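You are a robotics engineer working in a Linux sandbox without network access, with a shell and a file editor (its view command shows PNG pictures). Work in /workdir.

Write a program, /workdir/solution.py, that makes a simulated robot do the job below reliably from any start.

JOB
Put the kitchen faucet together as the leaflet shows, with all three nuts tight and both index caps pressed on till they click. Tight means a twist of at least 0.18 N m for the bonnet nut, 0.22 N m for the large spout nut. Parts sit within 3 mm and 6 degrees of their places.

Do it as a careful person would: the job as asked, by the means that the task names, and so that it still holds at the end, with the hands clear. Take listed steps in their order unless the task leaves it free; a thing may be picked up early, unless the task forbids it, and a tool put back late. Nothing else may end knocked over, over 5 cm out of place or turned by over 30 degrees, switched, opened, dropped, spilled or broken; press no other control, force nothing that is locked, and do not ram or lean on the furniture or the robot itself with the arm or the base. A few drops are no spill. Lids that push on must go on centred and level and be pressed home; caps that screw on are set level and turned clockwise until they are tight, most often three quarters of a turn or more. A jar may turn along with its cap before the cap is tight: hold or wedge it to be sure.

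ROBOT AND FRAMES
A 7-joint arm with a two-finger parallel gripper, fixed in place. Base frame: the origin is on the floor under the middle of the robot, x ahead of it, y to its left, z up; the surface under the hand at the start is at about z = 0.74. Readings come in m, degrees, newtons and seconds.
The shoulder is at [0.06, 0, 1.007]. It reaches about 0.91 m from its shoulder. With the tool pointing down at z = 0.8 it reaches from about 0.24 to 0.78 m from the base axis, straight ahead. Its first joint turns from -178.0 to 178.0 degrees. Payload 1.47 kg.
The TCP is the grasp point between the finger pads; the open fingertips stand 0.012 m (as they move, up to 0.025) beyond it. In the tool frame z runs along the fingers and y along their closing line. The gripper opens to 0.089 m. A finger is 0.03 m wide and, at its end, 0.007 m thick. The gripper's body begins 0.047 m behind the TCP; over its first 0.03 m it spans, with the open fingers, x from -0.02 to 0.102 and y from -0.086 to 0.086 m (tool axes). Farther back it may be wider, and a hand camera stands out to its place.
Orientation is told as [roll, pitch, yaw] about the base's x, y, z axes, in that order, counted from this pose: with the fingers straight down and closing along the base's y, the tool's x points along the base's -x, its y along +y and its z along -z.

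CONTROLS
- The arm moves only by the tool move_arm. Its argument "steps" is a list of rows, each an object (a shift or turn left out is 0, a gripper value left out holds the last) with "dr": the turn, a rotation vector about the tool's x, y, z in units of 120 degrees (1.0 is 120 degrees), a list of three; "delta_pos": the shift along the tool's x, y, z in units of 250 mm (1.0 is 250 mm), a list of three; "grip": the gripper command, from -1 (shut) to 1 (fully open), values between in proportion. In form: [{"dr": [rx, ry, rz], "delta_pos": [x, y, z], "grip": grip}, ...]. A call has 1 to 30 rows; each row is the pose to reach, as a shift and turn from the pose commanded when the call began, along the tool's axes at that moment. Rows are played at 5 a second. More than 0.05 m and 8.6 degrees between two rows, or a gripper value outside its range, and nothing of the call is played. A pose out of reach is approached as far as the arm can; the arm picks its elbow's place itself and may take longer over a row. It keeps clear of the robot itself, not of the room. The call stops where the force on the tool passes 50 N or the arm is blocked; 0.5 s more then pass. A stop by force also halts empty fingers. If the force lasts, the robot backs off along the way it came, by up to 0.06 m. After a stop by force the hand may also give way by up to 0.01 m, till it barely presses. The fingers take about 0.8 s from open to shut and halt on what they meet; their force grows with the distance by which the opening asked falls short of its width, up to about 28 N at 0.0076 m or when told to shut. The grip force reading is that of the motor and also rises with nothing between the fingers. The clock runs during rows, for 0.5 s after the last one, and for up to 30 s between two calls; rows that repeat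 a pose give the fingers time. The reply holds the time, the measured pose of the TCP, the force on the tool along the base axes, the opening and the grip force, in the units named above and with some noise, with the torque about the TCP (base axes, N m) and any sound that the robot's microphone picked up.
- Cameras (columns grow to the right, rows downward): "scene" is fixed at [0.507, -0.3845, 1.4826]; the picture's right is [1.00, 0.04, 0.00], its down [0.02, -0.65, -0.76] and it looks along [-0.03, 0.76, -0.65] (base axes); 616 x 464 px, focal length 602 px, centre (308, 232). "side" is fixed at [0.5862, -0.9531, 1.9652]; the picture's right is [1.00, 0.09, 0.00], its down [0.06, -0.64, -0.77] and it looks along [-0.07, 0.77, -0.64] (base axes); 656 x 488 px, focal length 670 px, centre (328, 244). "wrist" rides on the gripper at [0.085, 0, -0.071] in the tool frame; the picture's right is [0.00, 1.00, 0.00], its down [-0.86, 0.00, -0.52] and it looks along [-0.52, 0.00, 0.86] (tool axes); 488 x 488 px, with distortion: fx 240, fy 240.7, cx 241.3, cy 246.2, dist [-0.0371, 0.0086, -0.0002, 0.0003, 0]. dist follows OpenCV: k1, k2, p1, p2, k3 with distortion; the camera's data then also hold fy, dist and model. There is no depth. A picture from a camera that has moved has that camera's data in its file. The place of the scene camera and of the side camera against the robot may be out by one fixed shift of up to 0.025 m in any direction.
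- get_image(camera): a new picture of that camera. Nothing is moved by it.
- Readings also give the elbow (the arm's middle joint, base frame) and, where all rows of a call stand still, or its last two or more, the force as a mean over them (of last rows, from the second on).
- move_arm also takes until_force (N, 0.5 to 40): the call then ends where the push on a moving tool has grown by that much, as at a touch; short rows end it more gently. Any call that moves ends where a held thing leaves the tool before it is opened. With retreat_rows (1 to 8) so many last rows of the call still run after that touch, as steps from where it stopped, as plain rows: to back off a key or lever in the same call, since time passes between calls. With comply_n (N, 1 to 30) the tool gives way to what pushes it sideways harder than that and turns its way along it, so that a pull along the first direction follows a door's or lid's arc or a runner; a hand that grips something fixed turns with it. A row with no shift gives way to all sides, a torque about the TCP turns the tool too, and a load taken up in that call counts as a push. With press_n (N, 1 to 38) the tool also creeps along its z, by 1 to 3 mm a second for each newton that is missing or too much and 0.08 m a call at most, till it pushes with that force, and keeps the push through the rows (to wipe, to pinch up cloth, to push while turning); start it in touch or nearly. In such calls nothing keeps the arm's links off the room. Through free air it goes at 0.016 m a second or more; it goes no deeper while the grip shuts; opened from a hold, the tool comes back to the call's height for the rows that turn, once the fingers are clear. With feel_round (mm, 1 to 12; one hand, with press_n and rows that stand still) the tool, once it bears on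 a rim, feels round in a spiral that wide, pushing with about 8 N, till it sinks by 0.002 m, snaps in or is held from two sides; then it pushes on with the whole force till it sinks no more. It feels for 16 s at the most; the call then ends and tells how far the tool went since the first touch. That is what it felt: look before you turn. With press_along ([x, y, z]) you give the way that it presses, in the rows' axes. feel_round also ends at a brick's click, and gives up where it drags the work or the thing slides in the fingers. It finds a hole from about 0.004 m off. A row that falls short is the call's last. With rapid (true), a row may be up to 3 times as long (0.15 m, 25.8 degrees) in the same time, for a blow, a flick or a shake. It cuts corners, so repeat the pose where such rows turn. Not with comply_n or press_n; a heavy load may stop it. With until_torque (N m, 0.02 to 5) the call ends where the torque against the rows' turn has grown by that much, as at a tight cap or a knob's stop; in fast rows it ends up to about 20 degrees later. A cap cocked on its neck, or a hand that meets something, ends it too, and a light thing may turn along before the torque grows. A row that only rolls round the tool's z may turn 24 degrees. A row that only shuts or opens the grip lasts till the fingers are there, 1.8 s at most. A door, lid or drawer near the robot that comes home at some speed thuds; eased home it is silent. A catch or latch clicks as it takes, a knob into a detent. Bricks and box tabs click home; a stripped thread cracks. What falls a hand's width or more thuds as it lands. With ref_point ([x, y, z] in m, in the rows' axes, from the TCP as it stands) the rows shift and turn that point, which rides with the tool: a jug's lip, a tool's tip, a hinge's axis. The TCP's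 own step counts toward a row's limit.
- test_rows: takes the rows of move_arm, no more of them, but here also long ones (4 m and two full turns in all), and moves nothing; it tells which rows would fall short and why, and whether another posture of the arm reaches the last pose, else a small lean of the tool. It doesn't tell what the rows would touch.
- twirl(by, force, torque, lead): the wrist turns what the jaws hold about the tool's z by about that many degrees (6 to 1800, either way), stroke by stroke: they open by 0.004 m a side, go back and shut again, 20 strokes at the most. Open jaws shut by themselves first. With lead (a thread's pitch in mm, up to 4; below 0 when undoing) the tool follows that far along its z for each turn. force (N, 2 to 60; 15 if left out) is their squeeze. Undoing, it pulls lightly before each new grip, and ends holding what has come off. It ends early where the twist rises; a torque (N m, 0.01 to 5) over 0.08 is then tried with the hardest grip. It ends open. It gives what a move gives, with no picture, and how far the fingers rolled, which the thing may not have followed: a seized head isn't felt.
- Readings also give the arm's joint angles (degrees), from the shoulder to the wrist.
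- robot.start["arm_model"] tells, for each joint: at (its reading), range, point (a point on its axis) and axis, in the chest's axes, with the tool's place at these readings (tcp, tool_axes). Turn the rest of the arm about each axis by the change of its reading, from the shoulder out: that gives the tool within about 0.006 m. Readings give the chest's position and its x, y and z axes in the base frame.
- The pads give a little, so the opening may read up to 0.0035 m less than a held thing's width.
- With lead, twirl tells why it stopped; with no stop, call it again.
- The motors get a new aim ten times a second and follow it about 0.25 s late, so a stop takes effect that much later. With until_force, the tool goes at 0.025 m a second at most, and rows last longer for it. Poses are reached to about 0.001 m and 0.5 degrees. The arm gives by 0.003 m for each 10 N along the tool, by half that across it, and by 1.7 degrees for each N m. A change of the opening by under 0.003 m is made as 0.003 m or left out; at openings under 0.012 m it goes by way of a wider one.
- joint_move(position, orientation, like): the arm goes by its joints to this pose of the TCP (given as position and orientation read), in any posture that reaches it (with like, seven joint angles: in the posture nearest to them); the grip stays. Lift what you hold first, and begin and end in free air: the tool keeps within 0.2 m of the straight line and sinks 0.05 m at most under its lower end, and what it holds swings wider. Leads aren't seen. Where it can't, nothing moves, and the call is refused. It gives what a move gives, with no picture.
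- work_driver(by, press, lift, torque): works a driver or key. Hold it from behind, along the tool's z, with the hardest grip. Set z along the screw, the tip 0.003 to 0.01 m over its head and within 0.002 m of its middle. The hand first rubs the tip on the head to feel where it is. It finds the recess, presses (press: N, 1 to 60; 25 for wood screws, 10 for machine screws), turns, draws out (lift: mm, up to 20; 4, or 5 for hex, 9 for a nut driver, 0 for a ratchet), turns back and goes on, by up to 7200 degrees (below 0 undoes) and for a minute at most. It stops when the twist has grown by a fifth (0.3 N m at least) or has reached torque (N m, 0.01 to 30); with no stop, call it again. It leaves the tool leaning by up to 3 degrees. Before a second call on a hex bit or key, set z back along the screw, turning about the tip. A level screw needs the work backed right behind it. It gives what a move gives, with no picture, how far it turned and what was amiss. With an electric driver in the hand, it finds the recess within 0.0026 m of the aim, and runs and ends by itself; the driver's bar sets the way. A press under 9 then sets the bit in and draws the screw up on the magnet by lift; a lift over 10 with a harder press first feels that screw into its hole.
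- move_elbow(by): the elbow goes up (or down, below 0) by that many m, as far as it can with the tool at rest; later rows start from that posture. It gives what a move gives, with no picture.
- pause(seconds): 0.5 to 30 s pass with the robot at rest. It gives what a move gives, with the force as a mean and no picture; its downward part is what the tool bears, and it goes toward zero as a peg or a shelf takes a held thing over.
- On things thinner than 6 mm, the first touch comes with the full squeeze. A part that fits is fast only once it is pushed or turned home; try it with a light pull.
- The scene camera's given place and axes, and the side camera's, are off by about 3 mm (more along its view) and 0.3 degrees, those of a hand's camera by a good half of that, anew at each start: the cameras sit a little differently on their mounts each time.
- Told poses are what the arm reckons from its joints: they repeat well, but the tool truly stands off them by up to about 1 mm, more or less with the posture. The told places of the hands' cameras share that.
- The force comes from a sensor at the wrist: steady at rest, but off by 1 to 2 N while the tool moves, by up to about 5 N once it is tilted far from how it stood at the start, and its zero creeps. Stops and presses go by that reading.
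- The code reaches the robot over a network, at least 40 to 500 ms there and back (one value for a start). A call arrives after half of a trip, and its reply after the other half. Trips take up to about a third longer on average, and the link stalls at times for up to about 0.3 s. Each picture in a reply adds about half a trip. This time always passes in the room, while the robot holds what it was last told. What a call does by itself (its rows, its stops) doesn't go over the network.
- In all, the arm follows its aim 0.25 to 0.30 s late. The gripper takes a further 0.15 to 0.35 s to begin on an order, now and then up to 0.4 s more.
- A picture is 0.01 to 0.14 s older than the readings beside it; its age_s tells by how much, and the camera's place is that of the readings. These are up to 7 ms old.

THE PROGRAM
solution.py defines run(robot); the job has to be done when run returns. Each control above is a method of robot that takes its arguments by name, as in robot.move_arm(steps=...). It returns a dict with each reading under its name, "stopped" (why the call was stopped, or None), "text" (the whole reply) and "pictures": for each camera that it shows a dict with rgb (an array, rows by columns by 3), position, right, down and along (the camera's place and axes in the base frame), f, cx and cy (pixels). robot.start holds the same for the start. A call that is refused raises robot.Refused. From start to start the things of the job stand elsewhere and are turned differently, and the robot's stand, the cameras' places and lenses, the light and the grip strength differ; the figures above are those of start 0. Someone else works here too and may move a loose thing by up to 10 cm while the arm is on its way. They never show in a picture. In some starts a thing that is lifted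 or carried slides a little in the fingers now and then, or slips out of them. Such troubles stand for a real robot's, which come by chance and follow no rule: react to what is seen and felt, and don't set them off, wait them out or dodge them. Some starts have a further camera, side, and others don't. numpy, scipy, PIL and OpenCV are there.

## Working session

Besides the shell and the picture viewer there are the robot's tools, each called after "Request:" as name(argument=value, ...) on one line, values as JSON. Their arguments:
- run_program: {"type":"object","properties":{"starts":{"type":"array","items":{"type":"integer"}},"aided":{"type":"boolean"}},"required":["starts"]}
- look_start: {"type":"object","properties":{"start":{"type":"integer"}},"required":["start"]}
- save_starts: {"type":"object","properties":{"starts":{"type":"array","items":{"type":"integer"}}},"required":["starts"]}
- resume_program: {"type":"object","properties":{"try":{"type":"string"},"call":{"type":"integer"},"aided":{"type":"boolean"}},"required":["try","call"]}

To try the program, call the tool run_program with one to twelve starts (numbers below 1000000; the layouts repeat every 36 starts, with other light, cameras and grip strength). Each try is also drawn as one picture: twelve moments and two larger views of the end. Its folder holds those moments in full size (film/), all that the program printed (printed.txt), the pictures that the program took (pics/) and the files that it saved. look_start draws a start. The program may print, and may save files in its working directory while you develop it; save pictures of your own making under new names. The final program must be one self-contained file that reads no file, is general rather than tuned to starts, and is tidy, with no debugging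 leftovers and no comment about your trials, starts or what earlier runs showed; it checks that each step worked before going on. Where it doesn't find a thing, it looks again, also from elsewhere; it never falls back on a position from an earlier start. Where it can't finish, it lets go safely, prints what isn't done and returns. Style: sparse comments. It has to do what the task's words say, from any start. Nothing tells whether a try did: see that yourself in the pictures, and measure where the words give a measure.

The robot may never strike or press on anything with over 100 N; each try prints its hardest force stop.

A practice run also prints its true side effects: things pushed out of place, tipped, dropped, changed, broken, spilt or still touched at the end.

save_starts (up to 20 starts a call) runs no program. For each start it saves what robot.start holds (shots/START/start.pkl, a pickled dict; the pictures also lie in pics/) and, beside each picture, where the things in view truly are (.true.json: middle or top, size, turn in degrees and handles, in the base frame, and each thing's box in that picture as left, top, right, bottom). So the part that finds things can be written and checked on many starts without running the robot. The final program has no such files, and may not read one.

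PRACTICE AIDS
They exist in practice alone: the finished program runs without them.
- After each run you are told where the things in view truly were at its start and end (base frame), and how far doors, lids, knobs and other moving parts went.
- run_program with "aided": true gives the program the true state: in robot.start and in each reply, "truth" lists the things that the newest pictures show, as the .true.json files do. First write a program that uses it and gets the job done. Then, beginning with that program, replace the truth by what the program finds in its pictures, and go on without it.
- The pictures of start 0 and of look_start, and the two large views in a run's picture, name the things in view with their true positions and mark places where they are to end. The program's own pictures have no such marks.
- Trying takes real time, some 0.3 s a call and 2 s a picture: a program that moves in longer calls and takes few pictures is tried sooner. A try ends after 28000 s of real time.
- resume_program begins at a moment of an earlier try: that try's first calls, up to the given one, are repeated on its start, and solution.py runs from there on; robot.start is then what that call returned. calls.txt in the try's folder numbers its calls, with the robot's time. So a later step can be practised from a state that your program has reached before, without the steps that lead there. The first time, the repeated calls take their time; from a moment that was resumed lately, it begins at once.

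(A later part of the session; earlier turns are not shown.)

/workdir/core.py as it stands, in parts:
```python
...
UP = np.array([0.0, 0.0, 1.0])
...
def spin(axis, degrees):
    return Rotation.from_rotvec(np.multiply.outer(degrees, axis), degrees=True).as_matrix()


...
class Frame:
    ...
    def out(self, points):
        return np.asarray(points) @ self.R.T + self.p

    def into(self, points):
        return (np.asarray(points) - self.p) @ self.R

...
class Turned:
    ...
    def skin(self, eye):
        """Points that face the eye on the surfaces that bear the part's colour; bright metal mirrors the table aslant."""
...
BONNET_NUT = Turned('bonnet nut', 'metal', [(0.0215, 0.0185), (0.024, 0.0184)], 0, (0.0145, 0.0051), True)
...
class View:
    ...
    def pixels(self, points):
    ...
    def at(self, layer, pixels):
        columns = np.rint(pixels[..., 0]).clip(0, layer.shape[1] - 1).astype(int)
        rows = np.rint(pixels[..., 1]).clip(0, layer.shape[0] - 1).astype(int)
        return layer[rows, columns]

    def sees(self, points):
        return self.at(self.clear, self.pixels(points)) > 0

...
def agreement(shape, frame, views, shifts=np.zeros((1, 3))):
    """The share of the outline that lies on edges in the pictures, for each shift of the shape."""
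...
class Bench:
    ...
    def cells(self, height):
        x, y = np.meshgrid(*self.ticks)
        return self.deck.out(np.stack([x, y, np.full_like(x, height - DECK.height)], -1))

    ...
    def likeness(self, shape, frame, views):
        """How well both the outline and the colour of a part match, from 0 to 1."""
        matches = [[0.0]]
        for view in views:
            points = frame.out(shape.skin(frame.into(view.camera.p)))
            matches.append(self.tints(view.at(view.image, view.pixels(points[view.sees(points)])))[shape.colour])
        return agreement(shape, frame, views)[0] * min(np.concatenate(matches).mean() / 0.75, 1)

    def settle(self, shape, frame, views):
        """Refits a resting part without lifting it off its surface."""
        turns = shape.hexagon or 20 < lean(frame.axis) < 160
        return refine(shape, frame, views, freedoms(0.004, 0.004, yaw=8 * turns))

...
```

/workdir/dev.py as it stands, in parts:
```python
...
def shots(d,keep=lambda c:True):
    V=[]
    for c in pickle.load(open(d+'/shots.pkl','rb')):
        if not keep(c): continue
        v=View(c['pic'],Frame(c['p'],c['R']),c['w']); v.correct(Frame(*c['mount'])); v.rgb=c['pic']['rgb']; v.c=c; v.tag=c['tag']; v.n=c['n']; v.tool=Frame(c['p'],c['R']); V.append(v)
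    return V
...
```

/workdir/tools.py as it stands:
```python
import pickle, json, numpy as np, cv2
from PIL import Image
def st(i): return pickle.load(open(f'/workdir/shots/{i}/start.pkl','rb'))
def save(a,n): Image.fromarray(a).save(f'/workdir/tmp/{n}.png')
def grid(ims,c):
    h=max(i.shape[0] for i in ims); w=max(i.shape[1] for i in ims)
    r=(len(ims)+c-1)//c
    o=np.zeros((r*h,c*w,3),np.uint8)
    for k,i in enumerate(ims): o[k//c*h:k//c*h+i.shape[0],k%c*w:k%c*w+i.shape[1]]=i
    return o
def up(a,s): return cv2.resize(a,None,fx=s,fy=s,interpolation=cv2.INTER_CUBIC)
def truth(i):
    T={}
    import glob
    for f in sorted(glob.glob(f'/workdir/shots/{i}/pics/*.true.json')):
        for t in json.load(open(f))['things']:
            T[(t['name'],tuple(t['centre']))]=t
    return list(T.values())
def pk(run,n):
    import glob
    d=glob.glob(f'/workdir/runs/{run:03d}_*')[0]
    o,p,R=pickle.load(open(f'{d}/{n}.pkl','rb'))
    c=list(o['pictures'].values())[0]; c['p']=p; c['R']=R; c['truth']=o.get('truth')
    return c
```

```bash
cd /workdir && cat src/h_job.py; cat trace_dev.py; cat dev.py
```

```text
# ---------------------------------------------------------------- the job

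EYE, SIGHT = np.array([0.085, 0, -0.071]), unit(np.array([-0.3, 0, 0.95]))
NUT_TRAVEL, TIGHT, SURELY_TIGHT = 0.005, 0.28, 0.4


class Job:
    def __init__(self, robot):
        self.robot, self.arm = robot, Arm(robot)
        self.rng = np.random.default_rng(0)
        self.mount, self.bench = Frame(np.zeros(3)), None
        self.held, self.in_hand, self.least_width = None, None, 0.0
        self.todo = list(STEPS)

    @property
    def plan(self):
        return Planner(self.bench)

    # ------------------------------------------------------------ moving

    def space(self, floor, width=None):
        """Room for the hand and its load; until the table is known, only the air above everything."""
        width = self.arm.width if width is None else width
        if self.bench is None or not self.bench.parts:
            return Space([], width, floor=SHOULDER[2] + 0.008)
        return self.plan.space(width, [self.held], load_of(self.held.shape, self.in_hand) if self.held else None, floor)

    def withdraw(self, height=CRUISE):
        """Draws the hand up till it and its load are that high over the table."""
        space, pose = self.space(-1), self.arm.pose
        rise = self.bench.level + height - space.lowest(pose)
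        if rise > 0.005:
            ends = [moved(pose, UP * rise), way_out(space, pose, rise)[1]]
            self.arm.glide(tool_at(ends[int(space.least(pose, ends[0]) < space.clearance(pose)[0] - 0.002)]), 0.03)

    def travel(self, goal):
        if self.bench:
            self.withdraw()
        self.arm.raise_elbow()
        self.arm.follow(self.space(CRUISE - 0.012).route(self.arm.pose, goal, self.rng))

    def stand_tall(self):
        """Rises over everything and takes a posture with the elbow up and the camera outward."""
        self.arm.glide(self.arm.tool.shifted(UP * max(1.13 - self.arm.tool.p[2], 0)), 0.04)
        radial = heading(self.arm.tool.p - SHOULDER)
        self.arm.unwind(pose_of(SHOULDER + spin(UP, radial) @ [0.4, 0, 0.13], radial, 0))

    def open_to(self, width):
        """Sets the fingers if there is room for that here."""
        if abs(self.arm.width - width) > 0.003 and self.space(-1, width).clearance(self.arm.pose, 0)[0] > 0.005:
            self.arm.grip(width)

    # ------------------------------------------------------------ looking

    def view(self):
        view = View(self.arm.picture(), self.arm.tool, self.arm.width)
        view.correct(self.mount)
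        return view

    def look(self, target, distance, swing=0, tilt=10):
        """Takes a picture of the target from the free pose nearest to the one asked."""
        radial, poses, costs = heading(target - SHOULDER), [], []
        for s, t, farther in itertools.product(range(-120, 121, 15), range(0, 51, 10), (1, 1.15, 1.3, 1.6, 2)):
            poses.append(pose_of(target - hand_axes(radial + s, t) @ (SIGHT * distance * farther + EYE), radial + s, t))
            costs.append(abs(s - swing) / 60 + abs(t - tilt) / 30 + 3 * farther)
        poses = np.array(poses)
        costs = np.where(self.space(CRUISE - 0.012).clearance(poses, 3) > 0.02, costs, np.inf)
        if not np.isfinite(costs.min()):
            return []
        self.travel(poses[costs.argmin()])
        return [self.view()]

    def deck_guesses(self, level):
        """Where the base may be: first by the fixed cameras, then by looking round with the hand."""
        pictures = self.robot.start['pictures']
        views = [View(pictures[name]) for name in ('scene', 'side') if name in pictures]
        guesses = sorted((guess for view in views for guess in brass_triples(view, level)[:2]), key=lambda guess: -guess[0])
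        yield from (frame for _, frame in guesses)
        for radial in (30, -10, 70, -50, 110):
            for view in self.look(np.r_[(spin(UP, radial) @ [0.6, 0, 0])[:2], level], 0.4):
                yield from (frame for _, frame in brass_triples(view, level)[:2])

    def find_deck(self):
        for guess in self.deck_guesses(0.74 + DECK.height):
            if guess.R[:, 1] @ (guess.p - SHOULDER) < 0:
                guess = guess @ Frame([0, 0, 0], spin(UP, 180))
            views = self.look(guess.p, 0.36)
            turns = [guess @ Frame([0, 0, z], spin(UP, yaw)) for yaw in range(-5, 6) for z in (-0.012, 0, 0.012)]
            deck = refine(DECK, search(DECK, turns, views, 0.054, 0.002), views, freedoms(0.01, 0.01, 0.01, yaw=3))
            if agreement(DECK, deck, views)[0] > 0.65:
                return deck, views
        raise Failed('the faucet base was not found')

    def overview(self, deck, shift=0.0):
        stations = [(-0.28, -0.12, 0, 10), (-0.3, 0.06, 0, 20), (-0.16, 0.02, -70, 20), (0, -0.13, 0, 10),
                    (0.28, -0.12, 0, 10), (0.3, 0.07, 0, 25), (0.16, 0.02, 70, 20)]
        return [view for x, y, swing, tilt in stations
                for view in self.look(deck.out([x + shift, y + shift, -DECK.height]), 0.4, swing, tilt)]

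    def study_table(self):
        self.stand_tall()
        deck, views = self.find_deck()
        for shift in (0.0, 0.05, -0.05):
            views += self.overview(deck, shift)
            deck, self.mount = calibrate(deck, views, self.mount)
            bench = Bench(deck, views)
            if bench.find_fixtures(views):
                bench.parts = [bench.find_spout(views)]
                if bench.parts[0].score > 0.45:
                    break
        else:
            raise Failed('the leaflet, the blocks or the spout were not found')
        self.bench = bench
        close = [view for x, swing, tilt in ((0.05, 90, 0), (0.05, 0, 0), (-0.05, 0, 0), (-0.05, -90, 0), (0, -60, 40))
                 for view in self.look(deck.out([x, 0, 0]), 0.19, swing, tilt)]
        bench.fixtures[DECK], self.mount = calibrate(deck, views + close, self.mount)
        self.list_parts(views + close)

    def wanted(self):
        """The kinds of all parts that should still lie loose."""
        placed = [(part.shape, part.port) for part in self.bench.parts]
        return [step[0] for step in STEPS if step[0] is not SPOUT and step not in placed]

    def list_parts(self, views):
        bench = self.bench
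        bench.parts = [part for part in bench.parts if not part.loose]
        bench.parts += bench.find_parts(views, self.wanted())

    def survey(self, shift=0.0):
        """Looks over the whole table again."""
        self.withdraw(0.16)
        self.open_to(OPEN)
        views = self.overview(self.bench.deck, shift)
        known = self.bench.fixtures
        self.bench.find_fixtures(views)
        self.bench.fixtures = {**known, **self.bench.fixtures}
        self.list_parts(views)

    def spot_again(self, part, views):
        """Refits a part to new pictures; raises if it, or something near it, has been moved."""
        bench = self.bench
        views = [bench.unhidden(view) for view in views]
        point = part.frame.out(UP * part.shape.band_level)
        if not any(view.sees(point) for view in views):
            return
        best = bench.readings([part.shape], point, views, likely=part.way, spread=0.007)[0]
        if best.score < 0.35:
            raise Failed(f'the {part.shape.name} is not where it was')
        part.frame, part.score = best.frame, best.score
        loose = [other for other in bench.parts if other.loose]
        for colour, spot in bench.spots(views, 0.45):
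            known = any(np.linalg.norm((spot - other.frame.p)[:2]) < other.shape.radius + 0.022 for other in loose)
            if not known and np.linalg.norm(spot - point) < 0.08:
                shapes = dict.fromkeys(other.shape for other in loose if other.shape.hue == colour)
                if any(reading.score > 0.6 for reading in bench.readings(shapes, spot, views, [UPRIGHT])):
                    raise Failed('a part has been moved')

    def still_there(self, part):
        """Checks from close by that the part lies where the hand is going, and refines its place."""
        views = [self.view()]
        frame = self.bench.settle(part.shape, part.frame, views)
        if np.linalg.norm(frame.p - part.frame.p) > 0.005 or self.bench.likeness(part.shape, frame, views) < 0.22:
            raise Failed(f'the {part.shape.name} is not under the fingers')
        part.frame = frame

    # ------------------------------------------------------------ handling

    def pick(self, part, port):
        """Takes a loose part and returns the grasp."""
        arm = self.arm
        for attempt in range(4):
            grasp = self.plan.grasp(part, port)
            if grasp is None:
                raise Failed(f'the {part.shape.name} cannot be gripped where it lies')
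            near = np.linalg.norm(grasp.above[:3] - arm.tool.p) < 0.012 and np.abs(grasp.above - arm.pose)[3:].max() < 12
            if attempt and near:
                break
            self.open_to(grasp.opening)
            self.travel(grasp.above)
            if attempt < 3:
                self.spot_again(part, [self.view()])
        if abs(arm.width - grasp.opening) > 0.002:
            arm.grip(grasp.opening)
        arm.glide(tool_at(grasp.above))
        top = part.frame.p[2] + part.shape.drop(part.frame.R * [[1], [-1], [-1]])
        clear = (top + 0.012 - self.space(-1).lowest(grasp.pose)) / (grasp.above - grasp.pose)[2]
        arm.glide(tool_at(grasp.pose + (grasp.above - grasp.pose) * min(clear, 0.9)), until_force=6)
        if not arm.stopped:
            self.still_there(part)
            arm.glide(tool_at(grasp.pose), until_force=5)
        if arm.stopped and np.linalg.norm(arm.tool.p - grasp.pose[:3]) > 0.003:
            raise Failed(f'the fingers met something on the way to the {part.shape.name}')
        if not arm.stopped:
            arm.glide(tool_at(grasp.pose))
        self.still_there(part)
        self.take(part, grasp.closed)
        arm.glide(tool_at(grasp.above))
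        self.check_hold()
        return grasp

    def take(self, part, width):
        """Shuts the fingers; they centre the part and lay its axis along the pads."""
        arm, opening = self.arm, self.arm.width
        arm.grip(0)
        least, most = width - 0.0035, width + 0.003
        if part.shape is not SPOUT and part.shape.hexagon:
            least, most = 2 * part.shape.radii[0] - 0.0035, 2 * part.shape.radius + 0.002
        if not least < arm.width < most:
            arm.grip(opening)
            raise Failed(f'the {part.shape.name} was not gripped properly')
        seen = arm.tool.inverse() @ part.frame
        level = Rotation.align_vectors([unit(seen.axis * [1, 0, 1])], [seen.axis])[0].as_matrix()
        self.held, self.in_hand, self.least_width = part, Frame(seen.p * [1, 0, 1], level @ seen.R), least - 0.001

    def check_hold(self):
        if self.arm.stopped and 'left the tool' in self.arm.stopped:
            self.arm.rest()
        if self.arm.width < self.least_width:
            part, self.held = self.held, None
            self.bench.fallen.add(part.shape)
            part.frame = self.arm.tool @ self.in_hand
            part.frame.p[2] = self.bench.level
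            raise Failed(f'the {part.shape.name} slipped out of the fingers')

    def release(self, slack):
        """Lets go without load."""
        arm = self.arm
        if arm.force[2] > 3:
            arm.press(1, 8, comply_n=1)
        self.held.frame, self.held = arm.tool @ self.in_hand, None
        arm.grip(arm.width + slack)

    def set_down(self, final_slant):
        """Rests the held part on a clear bit of the table."""
        arm, place = self.arm, self.plan.resting_place(self.held, self.in_hand, final_slant)
        if place is None:
            raise Failed(f'there is no room to set the {self.held.shape.name} down')
        self.travel(moved(place[0], UP * CRUISE))
        self.check_hold()
        arm.glide(tool_at(moved(place[0], UP * 0.02)), until_force=6)
        arm.glide(tool_at(moved(place[0], UP * -0.004)), until_force=2.5)
        self.release(0.024)
        self.withdraw()

    def insert(self, port):
        """Seats the held part on its port and lets go."""
        part, fit = self.held, FITS[self.held.shape]
        place = self.plan.port_pose(part, self.in_hand, port)
        if place is None:
            raise Failed(f'the {part.shape.name} cannot be brought to its port')
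        travel = fit.entry - fit.seat
        self.travel(moved(place[0], UP * (travel + 0.015)))
        self.check_hold()
        self.sink(tool_at(place[0]), travel, fit.push)
        self.release(0.016)
        part.port, part.frame = port, self.plan.seated(part.shape, port, place[0][3] + 90).frame
        self.withdraw(DECK.height + max(fit.entry, fit.seat + part.shape.height) + 0.014)

    def sink(self, seat, travel, push):
        """Lowers the tool to a frame, feeling for the hole if the load bears on a rim."""
        arm = self.arm

        def short():
            self.check_hold()
            return arm.tool.p[2] - seat.p[2]

        for spiral in (3, 5):
            arm.glide(seat.shifted(UP * (travel + 0.004)), until_force=6)
            arm.glide(seat.shifted(UP * -0.002), until_force=2.5)
            before, caught = np.inf, False
            while 0.002 < short() < before - 0.0015:
                before = short()
                arm.press(push, feel_round=spiral)
                caught = bool(arm.stopped)
                if short() > 0.002 and (caught or short() < travel - 0.002):
                    arm.press(push, 20, comply_n=1.5)
            # A load that has slid down in the fingers bottoms out early.
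            if short() < (min(0.01, 0.7 * travel) if caught else 0.003):
                return
            arm.glide(arm.tool.shifted(UP * (travel + 0.012 - short())), 0.005, comply_n=1.5)
        raise Failed(f'the {self.held.shape.name} did not go into its place')

    def press_home(self, part):
        """Presses on the part's top with the fingertips and checks its height, and a cap's click."""
        arm, fit = self.arm, FITS[part.shape]
        pose = self.plan.over_port(part.port, fit.seat + part.shape.height, fit.probe, range(0, 360, 15),
                                   lambda tilt: (-0.0145 * (tilt > 0), 0))
        self.withdraw(DECK.height + fit.entry + part.shape.height + 0.005 if fit is CAP_FIT else CRUISE)
        arm.grip(fit.probe)
        self.travel(moved(pose, UP * 0.03))
        arm.glide(tool_at(moved(pose, UP * 0.008)), until_force=6)
        arm.glide(tool_at(moved(pose, UP * -0.004)), until_force=3)
        for force in (16, 26, 38, 46):
            if force < 40:
                arm.press(force, 14, comply_n=2)
            else:
                arm.glide(arm.tool.shifted(UP * -0.0025), 0.0005)
            proud = arm.tool.p[2] - pose[2]
            caught = fit is not CAP_FIT or any('snap' in sound or 'click' in sound for sound in arm.sounds)
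            if proud < -0.004 or proud < 0.001 and force >= fit.push and caught:
                break
        arm.glide(tool_at(moved(pose, UP * 0.035)))
        if proud < -0.004:
            part.port = None
        if not (-0.004 < proud < 0.002 and caught):
            raise Failed(f'the {part.shape.name} is not home')

    def twist(self, centre, rest):
        """The steady torque that the hand bears about an upright axis, counted from a reading at rest."""
        readings = []
        for _ in range(4):
            self.arm.rest()
            readings.append((self.arm.torque + np.cross(self.arm.tool.p - centre, self.arm.force - rest[0]))[2] - rest[1])
        return np.mean(readings)

    def pull_tight(self, centre, rest):
        """Turns on by small steps while the twist builds up; returns whether the nut is tight."""
        arm, width, twists = self.arm, self.arm.width, []
        for _ in range(14):
            arm.play([arm.tool.turned(spin(UP, -2), centre)] * 2)
            twists.append(self.twist(centre, rest))
            steady = np.mean(twists[-2:])
            if len(twists) >= 4 and (steady > SURELY_TIGHT or steady < 0.08 or arm.width > width + 0.001):
                break
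        arm.play([arm.tool.turned(spin(UP, 0.5), centre)])
        return np.convolve(twists, [0.5, 0.5]).max() > TIGHT

    def tighten(self, part):
        """Screws a nut down in strokes of one flat, until it bears the twist."""
        arm, fit, centre = self.arm, FITS[part.shape], self.bench.port(part.port)
        opening = fit.width + 0.02
        pose = self.plan.over_port(part.port, fit.seat - NUT_TRAVEL + fit.hold + 0.002, opening, part.frame.yaw + np.arange(30, 390, 60),
                                   lambda tilt: pad_spot((tilt, fit.hold - 0.002)), 90)
        start = tool_at(pose).shifted(-tool_at(pose).axis * (tip_reach(fit.width) - tip_reach(opening)))
        arm.grip(opening)
        self.travel(moved(pose, UP * 0.06))
        arm.glide(start, until_force=6)
        if arm.stopped:
            raise Failed(f'the fingers met the {part.shape.name}')
        arm.glide(start)
        arm.rest()
        rest, begin = (arm.force, arm.torque[2]), 0.0
        for _ in range(36):
            arm.grip(0)
            if not fit.width - 0.004 < arm.width < 2 * part.shape.radius + 0.002:
                arm.grip(opening)
                part.port = None
                raise Failed(f'the {part.shape.name} is not on its port')
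            on_flats = arm.width < fit.width + 0.0025
            if on_flats:
                arm.turn(centre, 60 - begin, until_torque=0.15)
            tight = on_flats and bool(arm.stopped) and self.pull_tight(centre, rest)
            reached = np.degrees(Rotation.from_matrix(start.R @ arm.tool.R.T).as_rotvec()[2])
            part.turned += reached - begin
            part.frame = part.frame.turned(spin(UP, begin - reached), centre)
            arm.grip(opening)
            if tight:
                break
            begin = (reached + 20 * (not on_flats) + 4) % 60 - 4
            arm.turn(centre, begin - reached)
            arm.glide(start.turned(spin(UP, -begin), centre))
        else:
            raise Failed(f'the {part.shape.name} does not get tight')
        part.frame = part.frame.shifted(-UP * NUT_TRAVEL)
        self.withdraw(DECK.height + 0.066)
        if part.turned < 360:
            raise Failed(f'the {part.shape.name} jammed')

    # ------------------------------------------------------------ the spout

    def see_spout(self, spout):
        target = spout.frame.out([0, -0.03, 0.08])
        views = self.look(target, 0.26, -25, 25) + self.look(target, 0.26, 25, 35)
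        fits = [refine(SPOUT, spout.frame @ Frame([0, 0, 0], spin(UP, yaw)), views, freedoms(0.0005, 0.0005, 0.002, 1, 1, 5), (6, 4, 3, 2))
                for yaw in (0, -5, 5, -10, 10, -20, 20)]
        spout.frame = max(fits, key=lambda frame: agreement(SPOUT, frame, views)[0])
        if agreement(SPOUT, spout.frame, views)[0] < 0.4:
            raise Failed('the spout is not where it was')

    def fit_spout(self):
        """Moves the spout from its stand to the middle port and turns it till it points to the front."""
        arm, bench = self.arm, self.bench
        spout = next(part for part in bench.parts if part.shape is SPOUT)
        seated = Frame(bench.port('middle') + UP * SPOUT_SEAT, bench.deck.R)
        for _ in range(4):
            self.open_to(0.05)
            self.see_spout(spout)
            if np.linalg.norm(spout.frame.p - seated.p) < 0.003 and abs(wrap(spout.frame.yaw - seated.yaw)) < 2.5:
                return
            hold = self.plan.spout_hold(spout, seated)
            grip, seat = spout.frame @ hold, seated @ hold
            self.travel(pose_near(grip.shifted(-0.075 * grip.axis)))
            arm.grip(0.05)
            arm.glide(grip, until_force=6)
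            if arm.stopped:
                raise Failed('the fingers met the spout')
            arm.glide(grip)
            self.take(spout, 0.02)
            if spout.port:
                arm.glide(seat, comply_n=2)
            else:
                arm.glide(arm.tool.shifted(spout.frame.axis * (SPOUT.foot + 0.012)), 0.005, comply_n=1)
                self.check_hold()
                self.travel(moved(pose_near(seat), UP * (SPOUT.foot + 0.02)))
                self.check_hold()
                self.sink(seat, SPOUT.foot, 12)
            arm.press(16, 12, comply_n=1.5)
            self.release(0.03)
            spout.port, spout.frame = 'middle', seated @ Frame([0, 0, 0], spin([1, 0, 0], 2.5))
            arm.glide(arm.tool.shifted(-0.075 * arm.tool.axis))
        raise Failed('the spout does not sit straight')

    # ------------------------------------------------------------ the steps

    def clear_ways(self):
        """Moves out any part that the growing faucet would shut in."""
        for shift in (0.04, -0.04):
            if len([part for part in self.bench.parts if part.loose]) < len(self.wanted()):
                self.survey(shift)
        for part in [part for part in self.bench.parts if part.loose]:
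            if self.plan.gets_shut_in(part):
                self.set_down(self.pick(part, None).final_slant)

    def assemble(self, shape, port):
        if shape is SPOUT:
            return self.fit_spout()
        part = next((part for part in self.bench.parts if (part.shape, part.port) == (shape, port)), None)
        if part is None:
            loose = [part for part in self.bench.parts if part.shape is shape and part.loose]
            if not loose:
                raise Failed(f'the {shape.name} was not found')
            part = min(loose, key=lambda part: np.linalg.norm(part.frame.p - self.bench.port(port)))
            for _ in range(5):
                final_slant = self.pick(part, port).final_slant
                if final_slant is None:
                    break
                self.set_down(final_slant)
            else:
                raise Failed(f'the {shape.name} could not be turned upright')
            self.arm.sounds.clear()
            self.insert(port)
        if shape.hexagon:
            self.tighten(part)
        else:
            self.press_home(part)

    def recover(self, attempt):
        """Frees the hand and looks at everything anew."""
        self.arm.rest()
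        if self.held:
            self.check_hold()
            self.set_down(0)
        self.withdraw(0.16)
        if attempt or self.arm.joints[5] < 0:
            self.stand_tall()
        self.survey(0.04 * ((attempt + 1) % 3 - 1))

    def persist(self, action, tries):
        """Does the action, recovering between tries; returns whether it worked."""
        for attempt in range(tries):
            try:
                if attempt:
                    self.recover(attempt - 1)
                action()
                return True
            except (Failed, self.robot.Refused) as trouble:
                print(f'Trouble: {trouble}.')
        return False

    def run(self):
        self.study_table()
        self.persist(self.clear_ways, 4)
        while self.todo:
            if not self.persist(lambda: self.assemble(*self.todo[0]), 8):
                raise Failed('too many tries')
            self.todo.pop(0)
        self.stand_tall()


def run(robot):
    job = Job(robot)
    try:
        job.run()
    except Failed as trouble:
        print(f'Stopped: {trouble}. Not done: ' + ', '.join(f'{shape.name} ({port})' for shape, port in job.todo))
# development wrapper: traces the job and stores its pictures
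import sys,pickle,time,traceback; sys.path.insert(0,'/workdir')
import core
from core import *
np.set_printoptions(suppress=True,linewidth=200,precision=4)
NAMES={'hot cartridge':HOT_CARTRIDGE,'cold cartridge':COLD_CARTRIDGE,'spout bushing':BUSHING,'bonnet nut':BONNET_NUT,'large spout nut':LARGE_NUT,'faucet knob':KNOB,'hot index cap':HOT_CAP,'cold index cap':COLD_CAP}
class Spy:
    def __init__(s,r): s.r=r; s.start=r.start; s.Refused=r.Refused; s.n=0; s.t=0; s.truth=r.start.get('truth'); s.log=open('log.txt','w'); s.job=None
    def __getattr__(s,name):
        f=getattr(s.r,name)
        def g(**k):
            o=f(**k); s.n+=1
            if o.get('truth'): s.truth=o['truth']
            if 'time' in o: s.t=o['time']
            if 'position' in o:
                print(s.n,name,len(k.get('steps',[])),{a:b for a,b in k.items() if a not in('steps','press_along','like','position','orientation')},'t%.1f'%s.t,np.array(o['position']),np.array(o['orientation']),'F',np.array(o['force']),'T',np.array(o['ft_torque']),'w',o['width'],o['stopped'],[l for l in o['text'].splitlines() if l.startswith(('heard','felt','out of','fell'))],file=s.log,flush=True)
            else: print(s.n,name,k,file=s.log,flush=True)
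            return o
        return g
def make(robot,Base=Job):
    spy=Spy(robot); shots=[]; stack=[]
    class J(Base):
        def view(s):
            pic=s.arm.picture(); v=View(pic,s.arm.tool,s.arm.width); v.correct(s.mount)
            shots.append(dict(pic=pic,p=s.arm.tool.p,R=s.arm.tool.R,w=s.arm.width,tag='/'.join(stack),truth=spy.truth,n=spy.n,mount=(s.mount.p,s.mount.R),
                held=s.held and s.held.shape.name,in_hand=s.held and (s.in_hand.p,s.in_hand.R),deck=s.bench and (s.bench.deck.p,s.bench.deck.R)))
            return v
        def sink(s,*a):
            stack.append('look_at_load'); s.view(); stack.pop(); return Base.sink(s,*a)
    def wrapm(name):
        f=getattr(J,name)
        def g(s,*a,**k):
            d=[x.shape.name if isinstance(x,Part) else getattr(x,'name',x) for x in a if isinstance(x,(Part,str,Turned,Spout))]
            stack.append(name); print('  '*len(stack)+'>',name,*d,'#%d t%.0f'%(spy.n,spy.t),file=spy.log,flush=True)
            try: return f(s,*a,**k)
            except Failed as e:
                if not hasattr(e,'said'): e.said=1; print('  '*len(stack)+'!',name,e,file=spy.log,flush=True); e.args=('%s [#%d %s]'%(e,spy.n,name),)
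                raise
            finally: stack.pop()
        setattr(J,name,g)
    for n,f in vars(Base).items():
        if callable(f) and not isinstance(f,staticmethod) and n in TRACED: wrapm(n)
    job=J(spy); return job,spy,shots
TRACED='still_there see_spout pull_tight study_table survey pick insert sink press_home tighten set_down fit_spout recover assemble spot_again release find_deck clear_ways right_spout final_check look_at_load'.split()
def go(robot,main=lambda job:job.run()):
    job,spy,shots=make(robot); t=time.process_time()
    try: main(job)
    except Failed as e: print('Stopped:',e,[(s.name,p) for s,p in job.todo][:2])
    except Exception: traceback.print_exc(file=sys.stdout)
    print('calls',spy.n,'time',round(spy.t),'cpu',round(time.process_time()-t),'pics',len(shots))
    pickle.dump(shots,open('shots.pkl','wb'))
import sys; sys.path.insert(0,'/workdir')
from core import *
def true_deck(T):
    S=[t for t in T if 'goose' in t['name']][0]; R=spin(UP,S['yaw'])
    return Frame(np.r_[(R@[-0.279,0.04,0]+S['centre'])[:2],.74],R)
import pickle,glob,time
from tools import save,grid as tile,up
np.set_printoptions(suppress=True,linewidth=200,precision=4)
def load(d):
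    D=pickle.load(open(d+'/data.pkl','rb')); V=[]
    for c in D['views']:
        v=View(c,Frame(c['p'],c['R']),c['w']); v.tag=c['tag']; v.rgb=c['rgb']; V.append(v)
    return Frame(*D['deck']).shifted([0,0,.078]),D['truth'],V
def draw(v,items,centre=None,half=50,s=3):
    im=up(v.rgb,s).copy()
    for sh,fr in items:
        for u in v.edges(sh,fr)[1]: cv2.circle(im,tuple(np.rint((u+.5)*s-.5).astype(int).tolist()),1,(0,255,0),-1)
    if centre is None: return im
    u=((v.pixels(centre))*s).astype(int).clip(0,488*s); h=half*s
    return np.pad(im,((h,h),(h,h),(0,0)))[u[1]:u[1]+2*h,u[0]:u[0]+2*h]
def loadc(d):
    _,T,V=load(d); p,R,mp,mR=pickle.load(open(d+'/cal.pkl','rb'))
    for v in V: v.correct(Frame(mp,mR))
    return Frame(p,R),T,V
NAMES={'hot cartridge':HOT_CARTRIDGE,'cold cartridge':COLD_CARTRIDGE,'spout bushing':BUSHING,'bonnet nut':BONNET_NUT,'large spout nut':LARGE_NUT,'faucet knob':KNOB,'hot index cap':HOT_CAP,'cold index cap':COLD_CAP}
def true_parts(T):
    return [(NAMES[t['name']],Frame(t['centre'],spin(UP,t['yaw'])),t) for t in T if t['name'] in NAMES]
def shots(d,keep=lambda c:True):
    V=[]
    for c in pickle.load(open(d+'/shots.pkl','rb')):
        if not keep(c): continue
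        v=View(c['pic'],Frame(c['p'],c['R']),c['w']); v.correct(Frame(*c['mount'])); v.rgb=c['pic']['rgb']; v.c=c; v.tag=c['tag']; v.n=c['n']; v.tool=Frame(c['p'],c['R']); V.append(v)
    return V
def label(im,t):
    im=im.copy(); cv2.putText(im,t,(3,14),0,.45,(0,0,0),3); cv2.putText(im,t,(3,14),0,.45,(255,255,0),1); return im
```

```bash
cd /workdir && cat ctx.sh show.py t21.py e2e.py ins.py; ls runs | tail -30; ls start0/pics; ls
```

```text
#!/bin/bash
# ctx.sh run_start call before [after]
L=$(ls -d /workdir/runs/$1)/log.txt; n=$(grep -n "^$2 " $L | head -1 | cut -d: -f1)
sed -n "$((n-$3)),$((n+${4:-1}))p" $L | sed -E "s/ +/ /g; s/move_arm //; s/stopped in row [0-9]+: //; s/the force on the tool changed by as much as was asked.*/TOUCH/; s/; the commanded pose.*//; s/ None \[\]//; s/'//g" | cut -c1-190
from dev import *
# show.py run_start:call ...
ims=[]
for a in sys.argv[1:]:
    d,n=a.split(':'); V=shots('runs/'+d)
    for k in n.split(','):
        v=min(V,key=lambda v:abs(v.n-int(k))); ims.append(label(v.rgb,'%s %d %s'%(d[-3:],v.n,v.tag.split('/')[-1])))
        print(d,v.n,[(t['name'],t['centre'],t['yaw'],t['tilt']) for t in v.c['truth'] or [] if np.linalg.norm((v.tool.p-t['centre'])[:2])<.06])
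save(tile(ims,3 if len(ims)!=4 else 2),'a')
from dev import *
SH={s.name:s for s in list(NAMES.values())+[SPOUT]}
ims=[];rows=[]
for d in sys.argv[1:]:
    V=shots(d,lambda c:'look_at_load' in c['tag']); off=np.median([v.told.p-v.tool.out([.085,0,-.0713]) for v in V],0)
    for v in V:
        if 'look_at_load' not in v.tag: continue
        sh=SH[v.c['held']]; ih=Frame(*v.c['in_hand']); ih.p=ih.p-off@v.tool.R*[1,0,1]; tool=v.tool.shifted(off); fr=tool@ih
        pads=tool.out([0,0,tip_reach(v.c['w'])-.012])
        shifts=np.outer(np.arange(0,.016,.001),-UP)
        H=[(a,fr.turned(spin(tool.R[:,1],a),pads)) for a in range(-15,16,3)]
        S=np.array([[agreement(sh,f.shifted(s),[v])[0] for s in shifts] for a,f in H])
        k,j=np.unravel_index(S.argmax(),S.shape)
        fd=np.r_[np.c_[tool.R.T[:2]*.0007,np.zeros((2,3))]]
        f0=refine(sh,fr,[v],fd,(2,1.5)); f1=refine(sh,H[k][1].shifted(shifts[j]),[v],fd,(2,1.5))
        a0,a1=agreement(sh,f0,[v])[0],agreement(sh,f1,[v])[0]
        rows.append((a1-a0,d[-7:],v.n,sh.name,round(a0,2),round(a1,2),H[k][0],j,[label(draw(v,[(sh,f)],f0.p,70,2),'%s %d'%(d[-2:],v.n)) for f in (f0,f1)]))
rows.sort(key=lambda r:-r[0])
for r in rows[:14]: print(*r[1:8])
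print(len(rows),[r[1:8] for r in rows if r[1:3]==('start40',69)])
save(tile(sum([r[8] for r in rows[:8]],[]),4),'a')
# where the load really sat (from the tool's pose once sunk) against where it was thought to be
from dev import *
import re,collections
R=collections.defaultdict(list)
for d in sys.argv[1:]:
    rows=open(d+'/log.txt').read().splitlines(); S={c['n']:c for c in pickle.load(open(d+'/shots.pkl','rb'))}
    c=None; out=[]
    for r in rows:
        m=re.match(r'(\d+) get_image',r)
        if m: c=S.get(int(m[1])); c=c if c and 'look_at_load' in c['tag'] else None
        m=re.match(r'(\d+) (\w+) (\d+) (\{.*?\}) t\S+ \[(.*?)\] \[(.*?)\] F \[(.*?)\]',r)
        if m: last=m
        if '> release' in r and c:
            f=lambda k:np.array(last[k].split(),float)
            tool=Frame(f(5),Rotation.from_euler('xyz',f(6),degrees=True).as_matrix()@TOOL_AT_ZERO); deck=Frame(*c['deck'])
            p=(tool@Frame(*c['in_hand'])); ports=deck.out([[x,0,0] for x in(-.1016,0,.1016)]); k=np.linalg.norm(ports-p.p,axis=1).argmin()
            az=pose_near(tool)[3]; e=(ports[k]-p.p)@spin(UP,az)*1e3
            if np.hypot(*f(7)[:2])<4 and abs(e[0])<6: R[c['held'].split()[-1] if 'nut' not in c['held'] else c['held']].append(e[:2]); out.append('%s %.1f,%.1f'%(c['held'].split()[-1][:3],e[0],e[1]))
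            c=None
    print(d[-7:],' | '.join(out))
for k,v in R.items(): print(k,len(v),np.mean(v,0).round(2),np.std(v,0).round(2))
# summary of insertions and presses
import re,sys
for d in sys.argv[1:]:
    rows=open(d+'/log.txt').read().splitlines(); on=False
    for r in rows:
        m=re.match(r'\s+> (\w+) ?(.*?) #(\d+)',r)
        if m:
            if m[1]=='assemble': what=m[2]
            if m[1]=='sink': print('\n'+d.split('start')[1],what[:12].ljust(12),'#'+m[3],end=' ')
            if m[1]=='press_home': print('||',end=' ')
            on=m[1] in('sink','press_home'); continue
        m=re.match(r'(\d+) (\w+) (\d+) (\{.*?\}) t\S+ \[(.*?)\] \[(.*?)\] F \[(.*?)\] T \[(.*?)\] w (\S+) (.*)',r)
        if not m or not on: continue
        o=eval(m[4]); z=float(m[5].split()[2]); F=[float(x) for x in m[7].split()]
        k='f' if 'feel_round' in o else 'c' if 'comply_n' in o and 'press_n' in o else 'p' if 'press_n' in o else 't' if 'until_force' in o and not m[10].startswith('None') else 'g' if o.get('until_force',9)<4 else None
        if k: print('%s%.1f(%.0f/%.0f)%s'%(k,z*1e3-800,F[2],(F[0]**2+F[1]**2)**.5,'*' if 'heard' in m[10] else ''),end=' ')
print()
012_start0
013_start0
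014_start1
014_start18
014_start5
014_start8
015_start0
015_start2
016_start0
017_start0
018_start37
018_start40
018_start41
018_start44
018_start47
018_start54
018_start70
018_start71
019_start39
019_start41
019_start42
019_start43
019_start45
019_start46
019_start48
019_start49
019_start50
019_start51
019_start52
019_start70
000_scene.json
000_scene.png
000_side.json
000_side.png
000_wrist.json
000_wrist.png
__pycache__
build.sh
core.py
ctx.sh
d1.py
dev.py
e2e.py
g_job_old.py
ins.py
lib0.py
m1.py
m2.py
pics
pr.sh
runs
shots
show.py
slide.py
solution.py
src
start0
t1.py
t10.py
t11.py
t12.py
t13.py
t14.py
t15.py
t16.py
t17.py
t18.py
t19.py
t2.py
t20.py
t21.py
t3.py
t4.py
t5.py
t6.py
t7.py
t8.py
t9.py
tmp
tools.py
tq.py
trace_dev.py
vis0.py
```

View /workdir/start0/pics/000_scene.png

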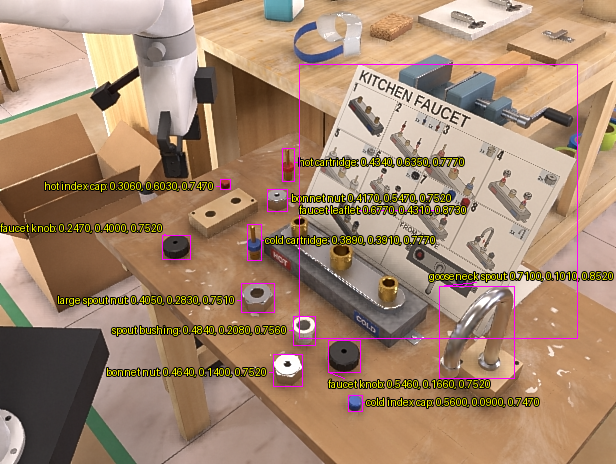

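```bash
cd /workdir && cat runs/019_start48/printed.txt | cut -c1-200; grep -n '!' runs/019_start48/log.txt | head; python3 show.py 019_start48:114,285,300,320 ; cat runs/019_start41/printed.txt | cut -c1-200; ./ctx.sh 019_start41 33 16 3
```

```text
Trouble: the bonnet nut is not where it was [#114 spot_again].
Trouble: the bonnet nut is not where it was [#285 spot_again].
Trouble: the bonnet nut is not where it was [#310 spot_again].
Trouble: the bonnet nut is not where it was [#333 spot_again].
Trouble: the bonnet nut is not where it was [#356 spot_again].
Trouble: the bonnet nut is not where it was [#379 spot_again].
Trouble: the bonnet nut is not where it was [#402 spot_again].
Trouble: the bonnet nut is not where it was [#429 spot_again].
Trouble: the bonnet nut is not where it was [#456 spot_again].
Stopped: too many tries [('bonnet nut', 'cold'), ('large nut', 'middle')]
calls 456 time 758 cpu 85 pics 97
148:      ! spot_again the bonnet nut is not where it was
335:      ! spot_again the bonnet nut is not where it was
367:      ! spot_again the bonnet nut is not where it was
396:      ! spot_again the bonnet nut is not where it was
425:      ! spot_again the bonnet nut is not where it was
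454:      ! spot_again the bonnet nut is not where it was
483:      ! spot_again the bonnet nut is not where it was
517:      ! spot_again the bonnet nut is not where it was
551:      ! spot_again the bonnet nut is not where it was
019_start48 114 [('bonnet nut', [0.407, 0.535, 0.752], -72.0, 0)]
019_start48 285 [('bonnet nut', [0.624, 0.153, 0.752], -172.0, 0)]
019_start48 300 [('faucet knob', [0.665, 0.236, 0.752], -155.0, 0), ('gooseneck spout', [0.745, 0.207, 0.852], -45.0, 2)]
019_start48 319 []
Trouble: the fingers met something on the way to the cold cap [#33 pick].
Trouble: the fingers met something on the way to the cold cap [#56 pick].
Trouble: the fingers met something on the way to the cold cap [#83 pick].
Trouble: the fingers met something on the way to the cold cap [#110 pick].
Trouble: the cold cap cannot be gripped where it lies [#722 pick].
Trouble: the cold cap cannot be gripped where it lies [#739 pick].
Trouble: the cold cap cannot be gripped where it lies [#756 pick].
Trouble: the cold cap cannot be gripped where it lies [#773 pick].
Trouble: the cold cap cannot be gripped where it lies [#790 pick].
Trouble: the cold cap cannot be gripped where it lies [#807 pick].
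Trouble: the cold cap cannot be gripped where it lies [#824 pick].
Trouble: the cold cap cannot be gripped where it lies [#841 pick].
Stopped: too many tries [('cold cap', 'cold'), ('spout', 'middle')]
calls 841 time 1509 cpu 90 pics 125
20 get_image {camera: wrist}
21 13 {} t37.1 [0.6202 0.1429 0.9312] [ -0.1 -0.2 -165.7] F [ 0.2 0.1 -0.4] T [-0.02 0.02 -0.01] w 0.0888
22 get_image {camera: wrist}
23 3 {} t38.7 [0.5503 0.2106 0.9297] [ 0.3 -0.1 -156.6] F [ 0. -0.3 0.1] T [0.03 0. 0. ] w 0.0888
24 get_image {camera: wrist}
25 13 {} t42.2 [0.5646 0.2473 0.9324] [ -0.2 0. 113.1] F [-0.2 0.3 -0.2] T [-0.03 -0.03 0. ] w 0.0888
26 get_image {camera: wrist}
27 10 {} t45.1 [0.5427 0.2469 0.8881] [ 0.2 39.9 138.8] F [0.1 0.1 0.1] T [-0.02 0.01 0. ] w 0.0888
28 get_image {camera: wrist}
 > clear_ways #28 t45
 > pick cold cap #28 t45
29 1 {} t56.0 [0.5428 0.2471 0.888 ] [ 0.3 39.8 138.7] F [-0.5 0.1 -0.5] T [-0.04 -0.09 0.04] w 0.03
30 11 {} t58.9 [0.89 0.037 0.8558] [ 0. 44.7 142.9] F [0. 1.8 0.5] T [-0.16 -0.03 -0.03] w 0.03
31 get_image {camera: wrist}
 > spot_again cold cap #31 t59
32 2 {} t61.4 [0.8898 0.0371 0.8557] [ 0. 45.4 143.4] F [2.7 4.8 1.3] T [-0.31 0.1 -0.15] w 0.0292
33 5 {until_force: 6} t62.8 [0.8889 0.0377 0.8477] [ 0.5 45.4 143.6] F [ 0.1 1.9 -1.5] T [-0.08 -0.13 -0.07] w 0.0296 TOUCH
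 ! pick the fingers met something on the way to the cold cap
 > recover #33 t63
34 pause 0 {seconds: 0.5} t63.9 [0.8892 0.0378 0.8491] [ 0.2 45.5 143.5] F [-0.3 1.2 -1.1] T [-0.07 -0.12 -0.03] w 0.03
```

View /workdir/tmp/a.png

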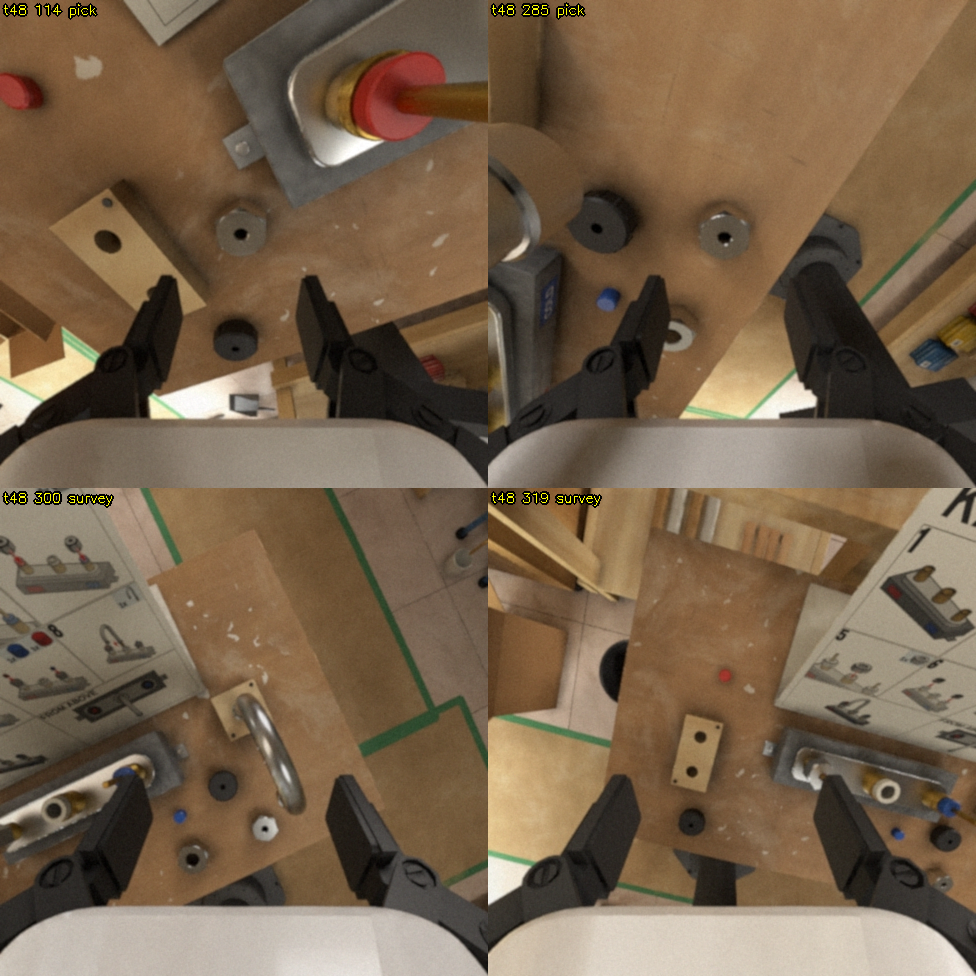

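```bash
cd /workdir && for n in 56 83 110; do ./ctx.sh 019_start41 $n 7 1; echo; done; ls runs/019_start41 runs/019_start41/film | head -40
```

```text
 > pick cold cap #50 t88
51 1 {} t98.1 [0.7105 0.0195 1.0446] [ 0.2 20. -112.4] F [-0.1 0.7 0.2] T [-0.09 0. -0.02] w 0.0296
52 19 {} t102.8 [0.758 0.0635 0.8926] [ 0.1 41.4 142.2] F [-0.5 0.2 -0.6] T [-0.06 -0.1 0.02] w 0.0296
53 3 {} t104.9 [0.8639 0.0551 0.8553] [ 0.1 44.9 143.1] F [-0.6 0.4 -0.5] T [-0.07 -0.09 0.01] w 0.0296
54 get_image {camera: wrist}
 > spot_again cold cap #54 t105
55 2 {} t108.0 [0.8634 0.0525 0.8541] [ 0.1 44.9 143.1] F [-0.6 0.3 -0.6] T [-0.07 -0.12 0.01] w 0.0296
56 5 {until_force: 6} t111.7 [0.8831 0.0419 0.7955] [ 0.3 45.2 143. ] F [-1. 1.2 -0.6] T [-0.05 -0.11 -0.05] w 0.0296 TOUCH
 ! pick the fingers met something on the way to the cold cap

78 6 {} t153.2 [0.8637 0.0555 0.854 ] [ 0. 45. 142.9] F [-0.8 0.4 -0.8] T [-0.1 -0.13 0.01] w 0.03
79 get_image {camera: wrist}
 > spot_again cold cap #79 t153
80 2 {} t155.6 [0.8643 0.0538 0.8551] [ -0.1 45. 142.9] F [-0.6 0.4 -0.5] T [-0.07 -0.11 0.01] w 0.03
81 5 {until_force: 6} t159.2 [0.8826 0.0425 0.7953] [ 0.4 45.1 143.4] F [-1.3 4.9 2. ] T [-0.31 0.03 -0.27] w 0.0296
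 > still_there cold cap #81 t159
82 get_image {camera: wrist}
83 3 {until_force: 5} t160.5 [0.8836 0.0422 0.7938] [ 0.7 45.1 143.4] F [-0.6 1.4 -0.2] T [-0.14 -0.07 -0.08] w 0.03 TOUCH
 ! pick the fingers met something on the way to the cold cap

105 4 {} t206.1 [0.8637 0.054 0.8545] [ 0.3 45.1 143. ] F [-0.2 0.2 -0.9] T [-0.08 -0.07 -0.01] w 0.0304
106 get_image {camera: wrist}
 > spot_again cold cap #106 t206
107 2 {} t208.4 [0.8646 0.0542 0.8546] [ -0.2 44.7 143.2] F [-0.8 0.3 -0.5] T [-0.06 -0.12 0.03] w 0.0304
108 5 {until_force: 6} t211.9 [0.8834 0.042 0.7951] [ 0.4 45.2 142.9] F [-1.2 3.7 1.6] T [-0.22 -0.01 -0.19] w 0.03
 > still_there cold cap #108 t212
109 get_image {camera: wrist}
110 3 {until_force: 5} t213.3 [0.8833 0.0416 0.7936] [ 0.7 45.3 142.8] F [-1.2 2.8 -1.1] T [-0.14 -0.16 -0.14] w 0.03 TOUCH
 ! pick the fingers met something on the way to the cold cap

runs/019_start41:
calls.txt
film
film.png
log.txt
pics
printed.txt
shots.pkl
solution.py

runs/019_start41/film:
00_0s.png
01_56s.png
02_98s.png
03_169s.png
04_236s.png
05_378s.png
06_522s.png
07_753s.png
08_880s.png
09_1084s.png
10_1270s.png
11_1509s.png
```

```bash
cd /workdir && cat > t22.py <<'E'
from dev import *
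d='runs/019_start48'
V=shots(d,lambda c:c['n']<20 or c['n'] in(114,285))
deck=Frame(*V[-1].c['deck']); B=Bench(deck,V[:8]); print(B.wood,B.wood_tint)
for v in V[-2:]:
    t=min((t for t in v.c['truth'] if t['name']=='bonnet nut'),key=lambda t:np.linalg.norm((v.tool.p-t['centre'])[:2]))
    f=B.settle(BONNET_NUT,Frame(t['centre'],spin(UP,t['yaw'])),[v])
    pts=f.out(BONNET_NUT.skin(f.into(v.camera.p))); px=v.at(v.image,v.pixels(pts)); log=np.log(px+8)
    print(agreement(BONNET_NUT,f,[v]),B.likeness(BONNET_NUT,f,[v]),px.mean(0),(log[:,:2]-log[:,1:]).mean(0))
    bare=B.cells(0)[::3,::3].reshape(-1,3); bare=bare[np.linalg.norm(bare-f.p,axis=1)<.08]; w=np.log(v.at(v.image,v.pixels(bare[v.sees(bare)]))+8); print(np.median(w,0),np.median(w[:,:2]-w[:,1:],0))
E
python3 t22.py; python3 show.py 019_start41:31,54,82,109
```

```text
[4.8791 4.6134 4.2734] [0.2672 0.3426]
[0.3431] 0.33114360046560154 [93.9027 82.4136 66.5911] [0.1196 0.1926]
[4.6901 4.5087 4.1899] [0.2523 0.3371]
[0.3172] 0.2889249171920614 [94.7245 82.6797 66.6732] [0.1246 0.1942]
[4.9698 4.6882 4.3304] [0.2709 0.3543]
019_start41 31 [('cold index cap', [0.895, 0.031, 0.747], 153.0, 0)]
019_start41 54 [('cold index cap', [0.895, 0.031, 0.747], 153.0, 0)]
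019_start41 82 [('cold index cap', [0.895, 0.031, 0.747], 153.0, 0)]
019_start41 109 [('cold index cap', [0.895, 0.031, 0.747], 153.0, 0)]
```

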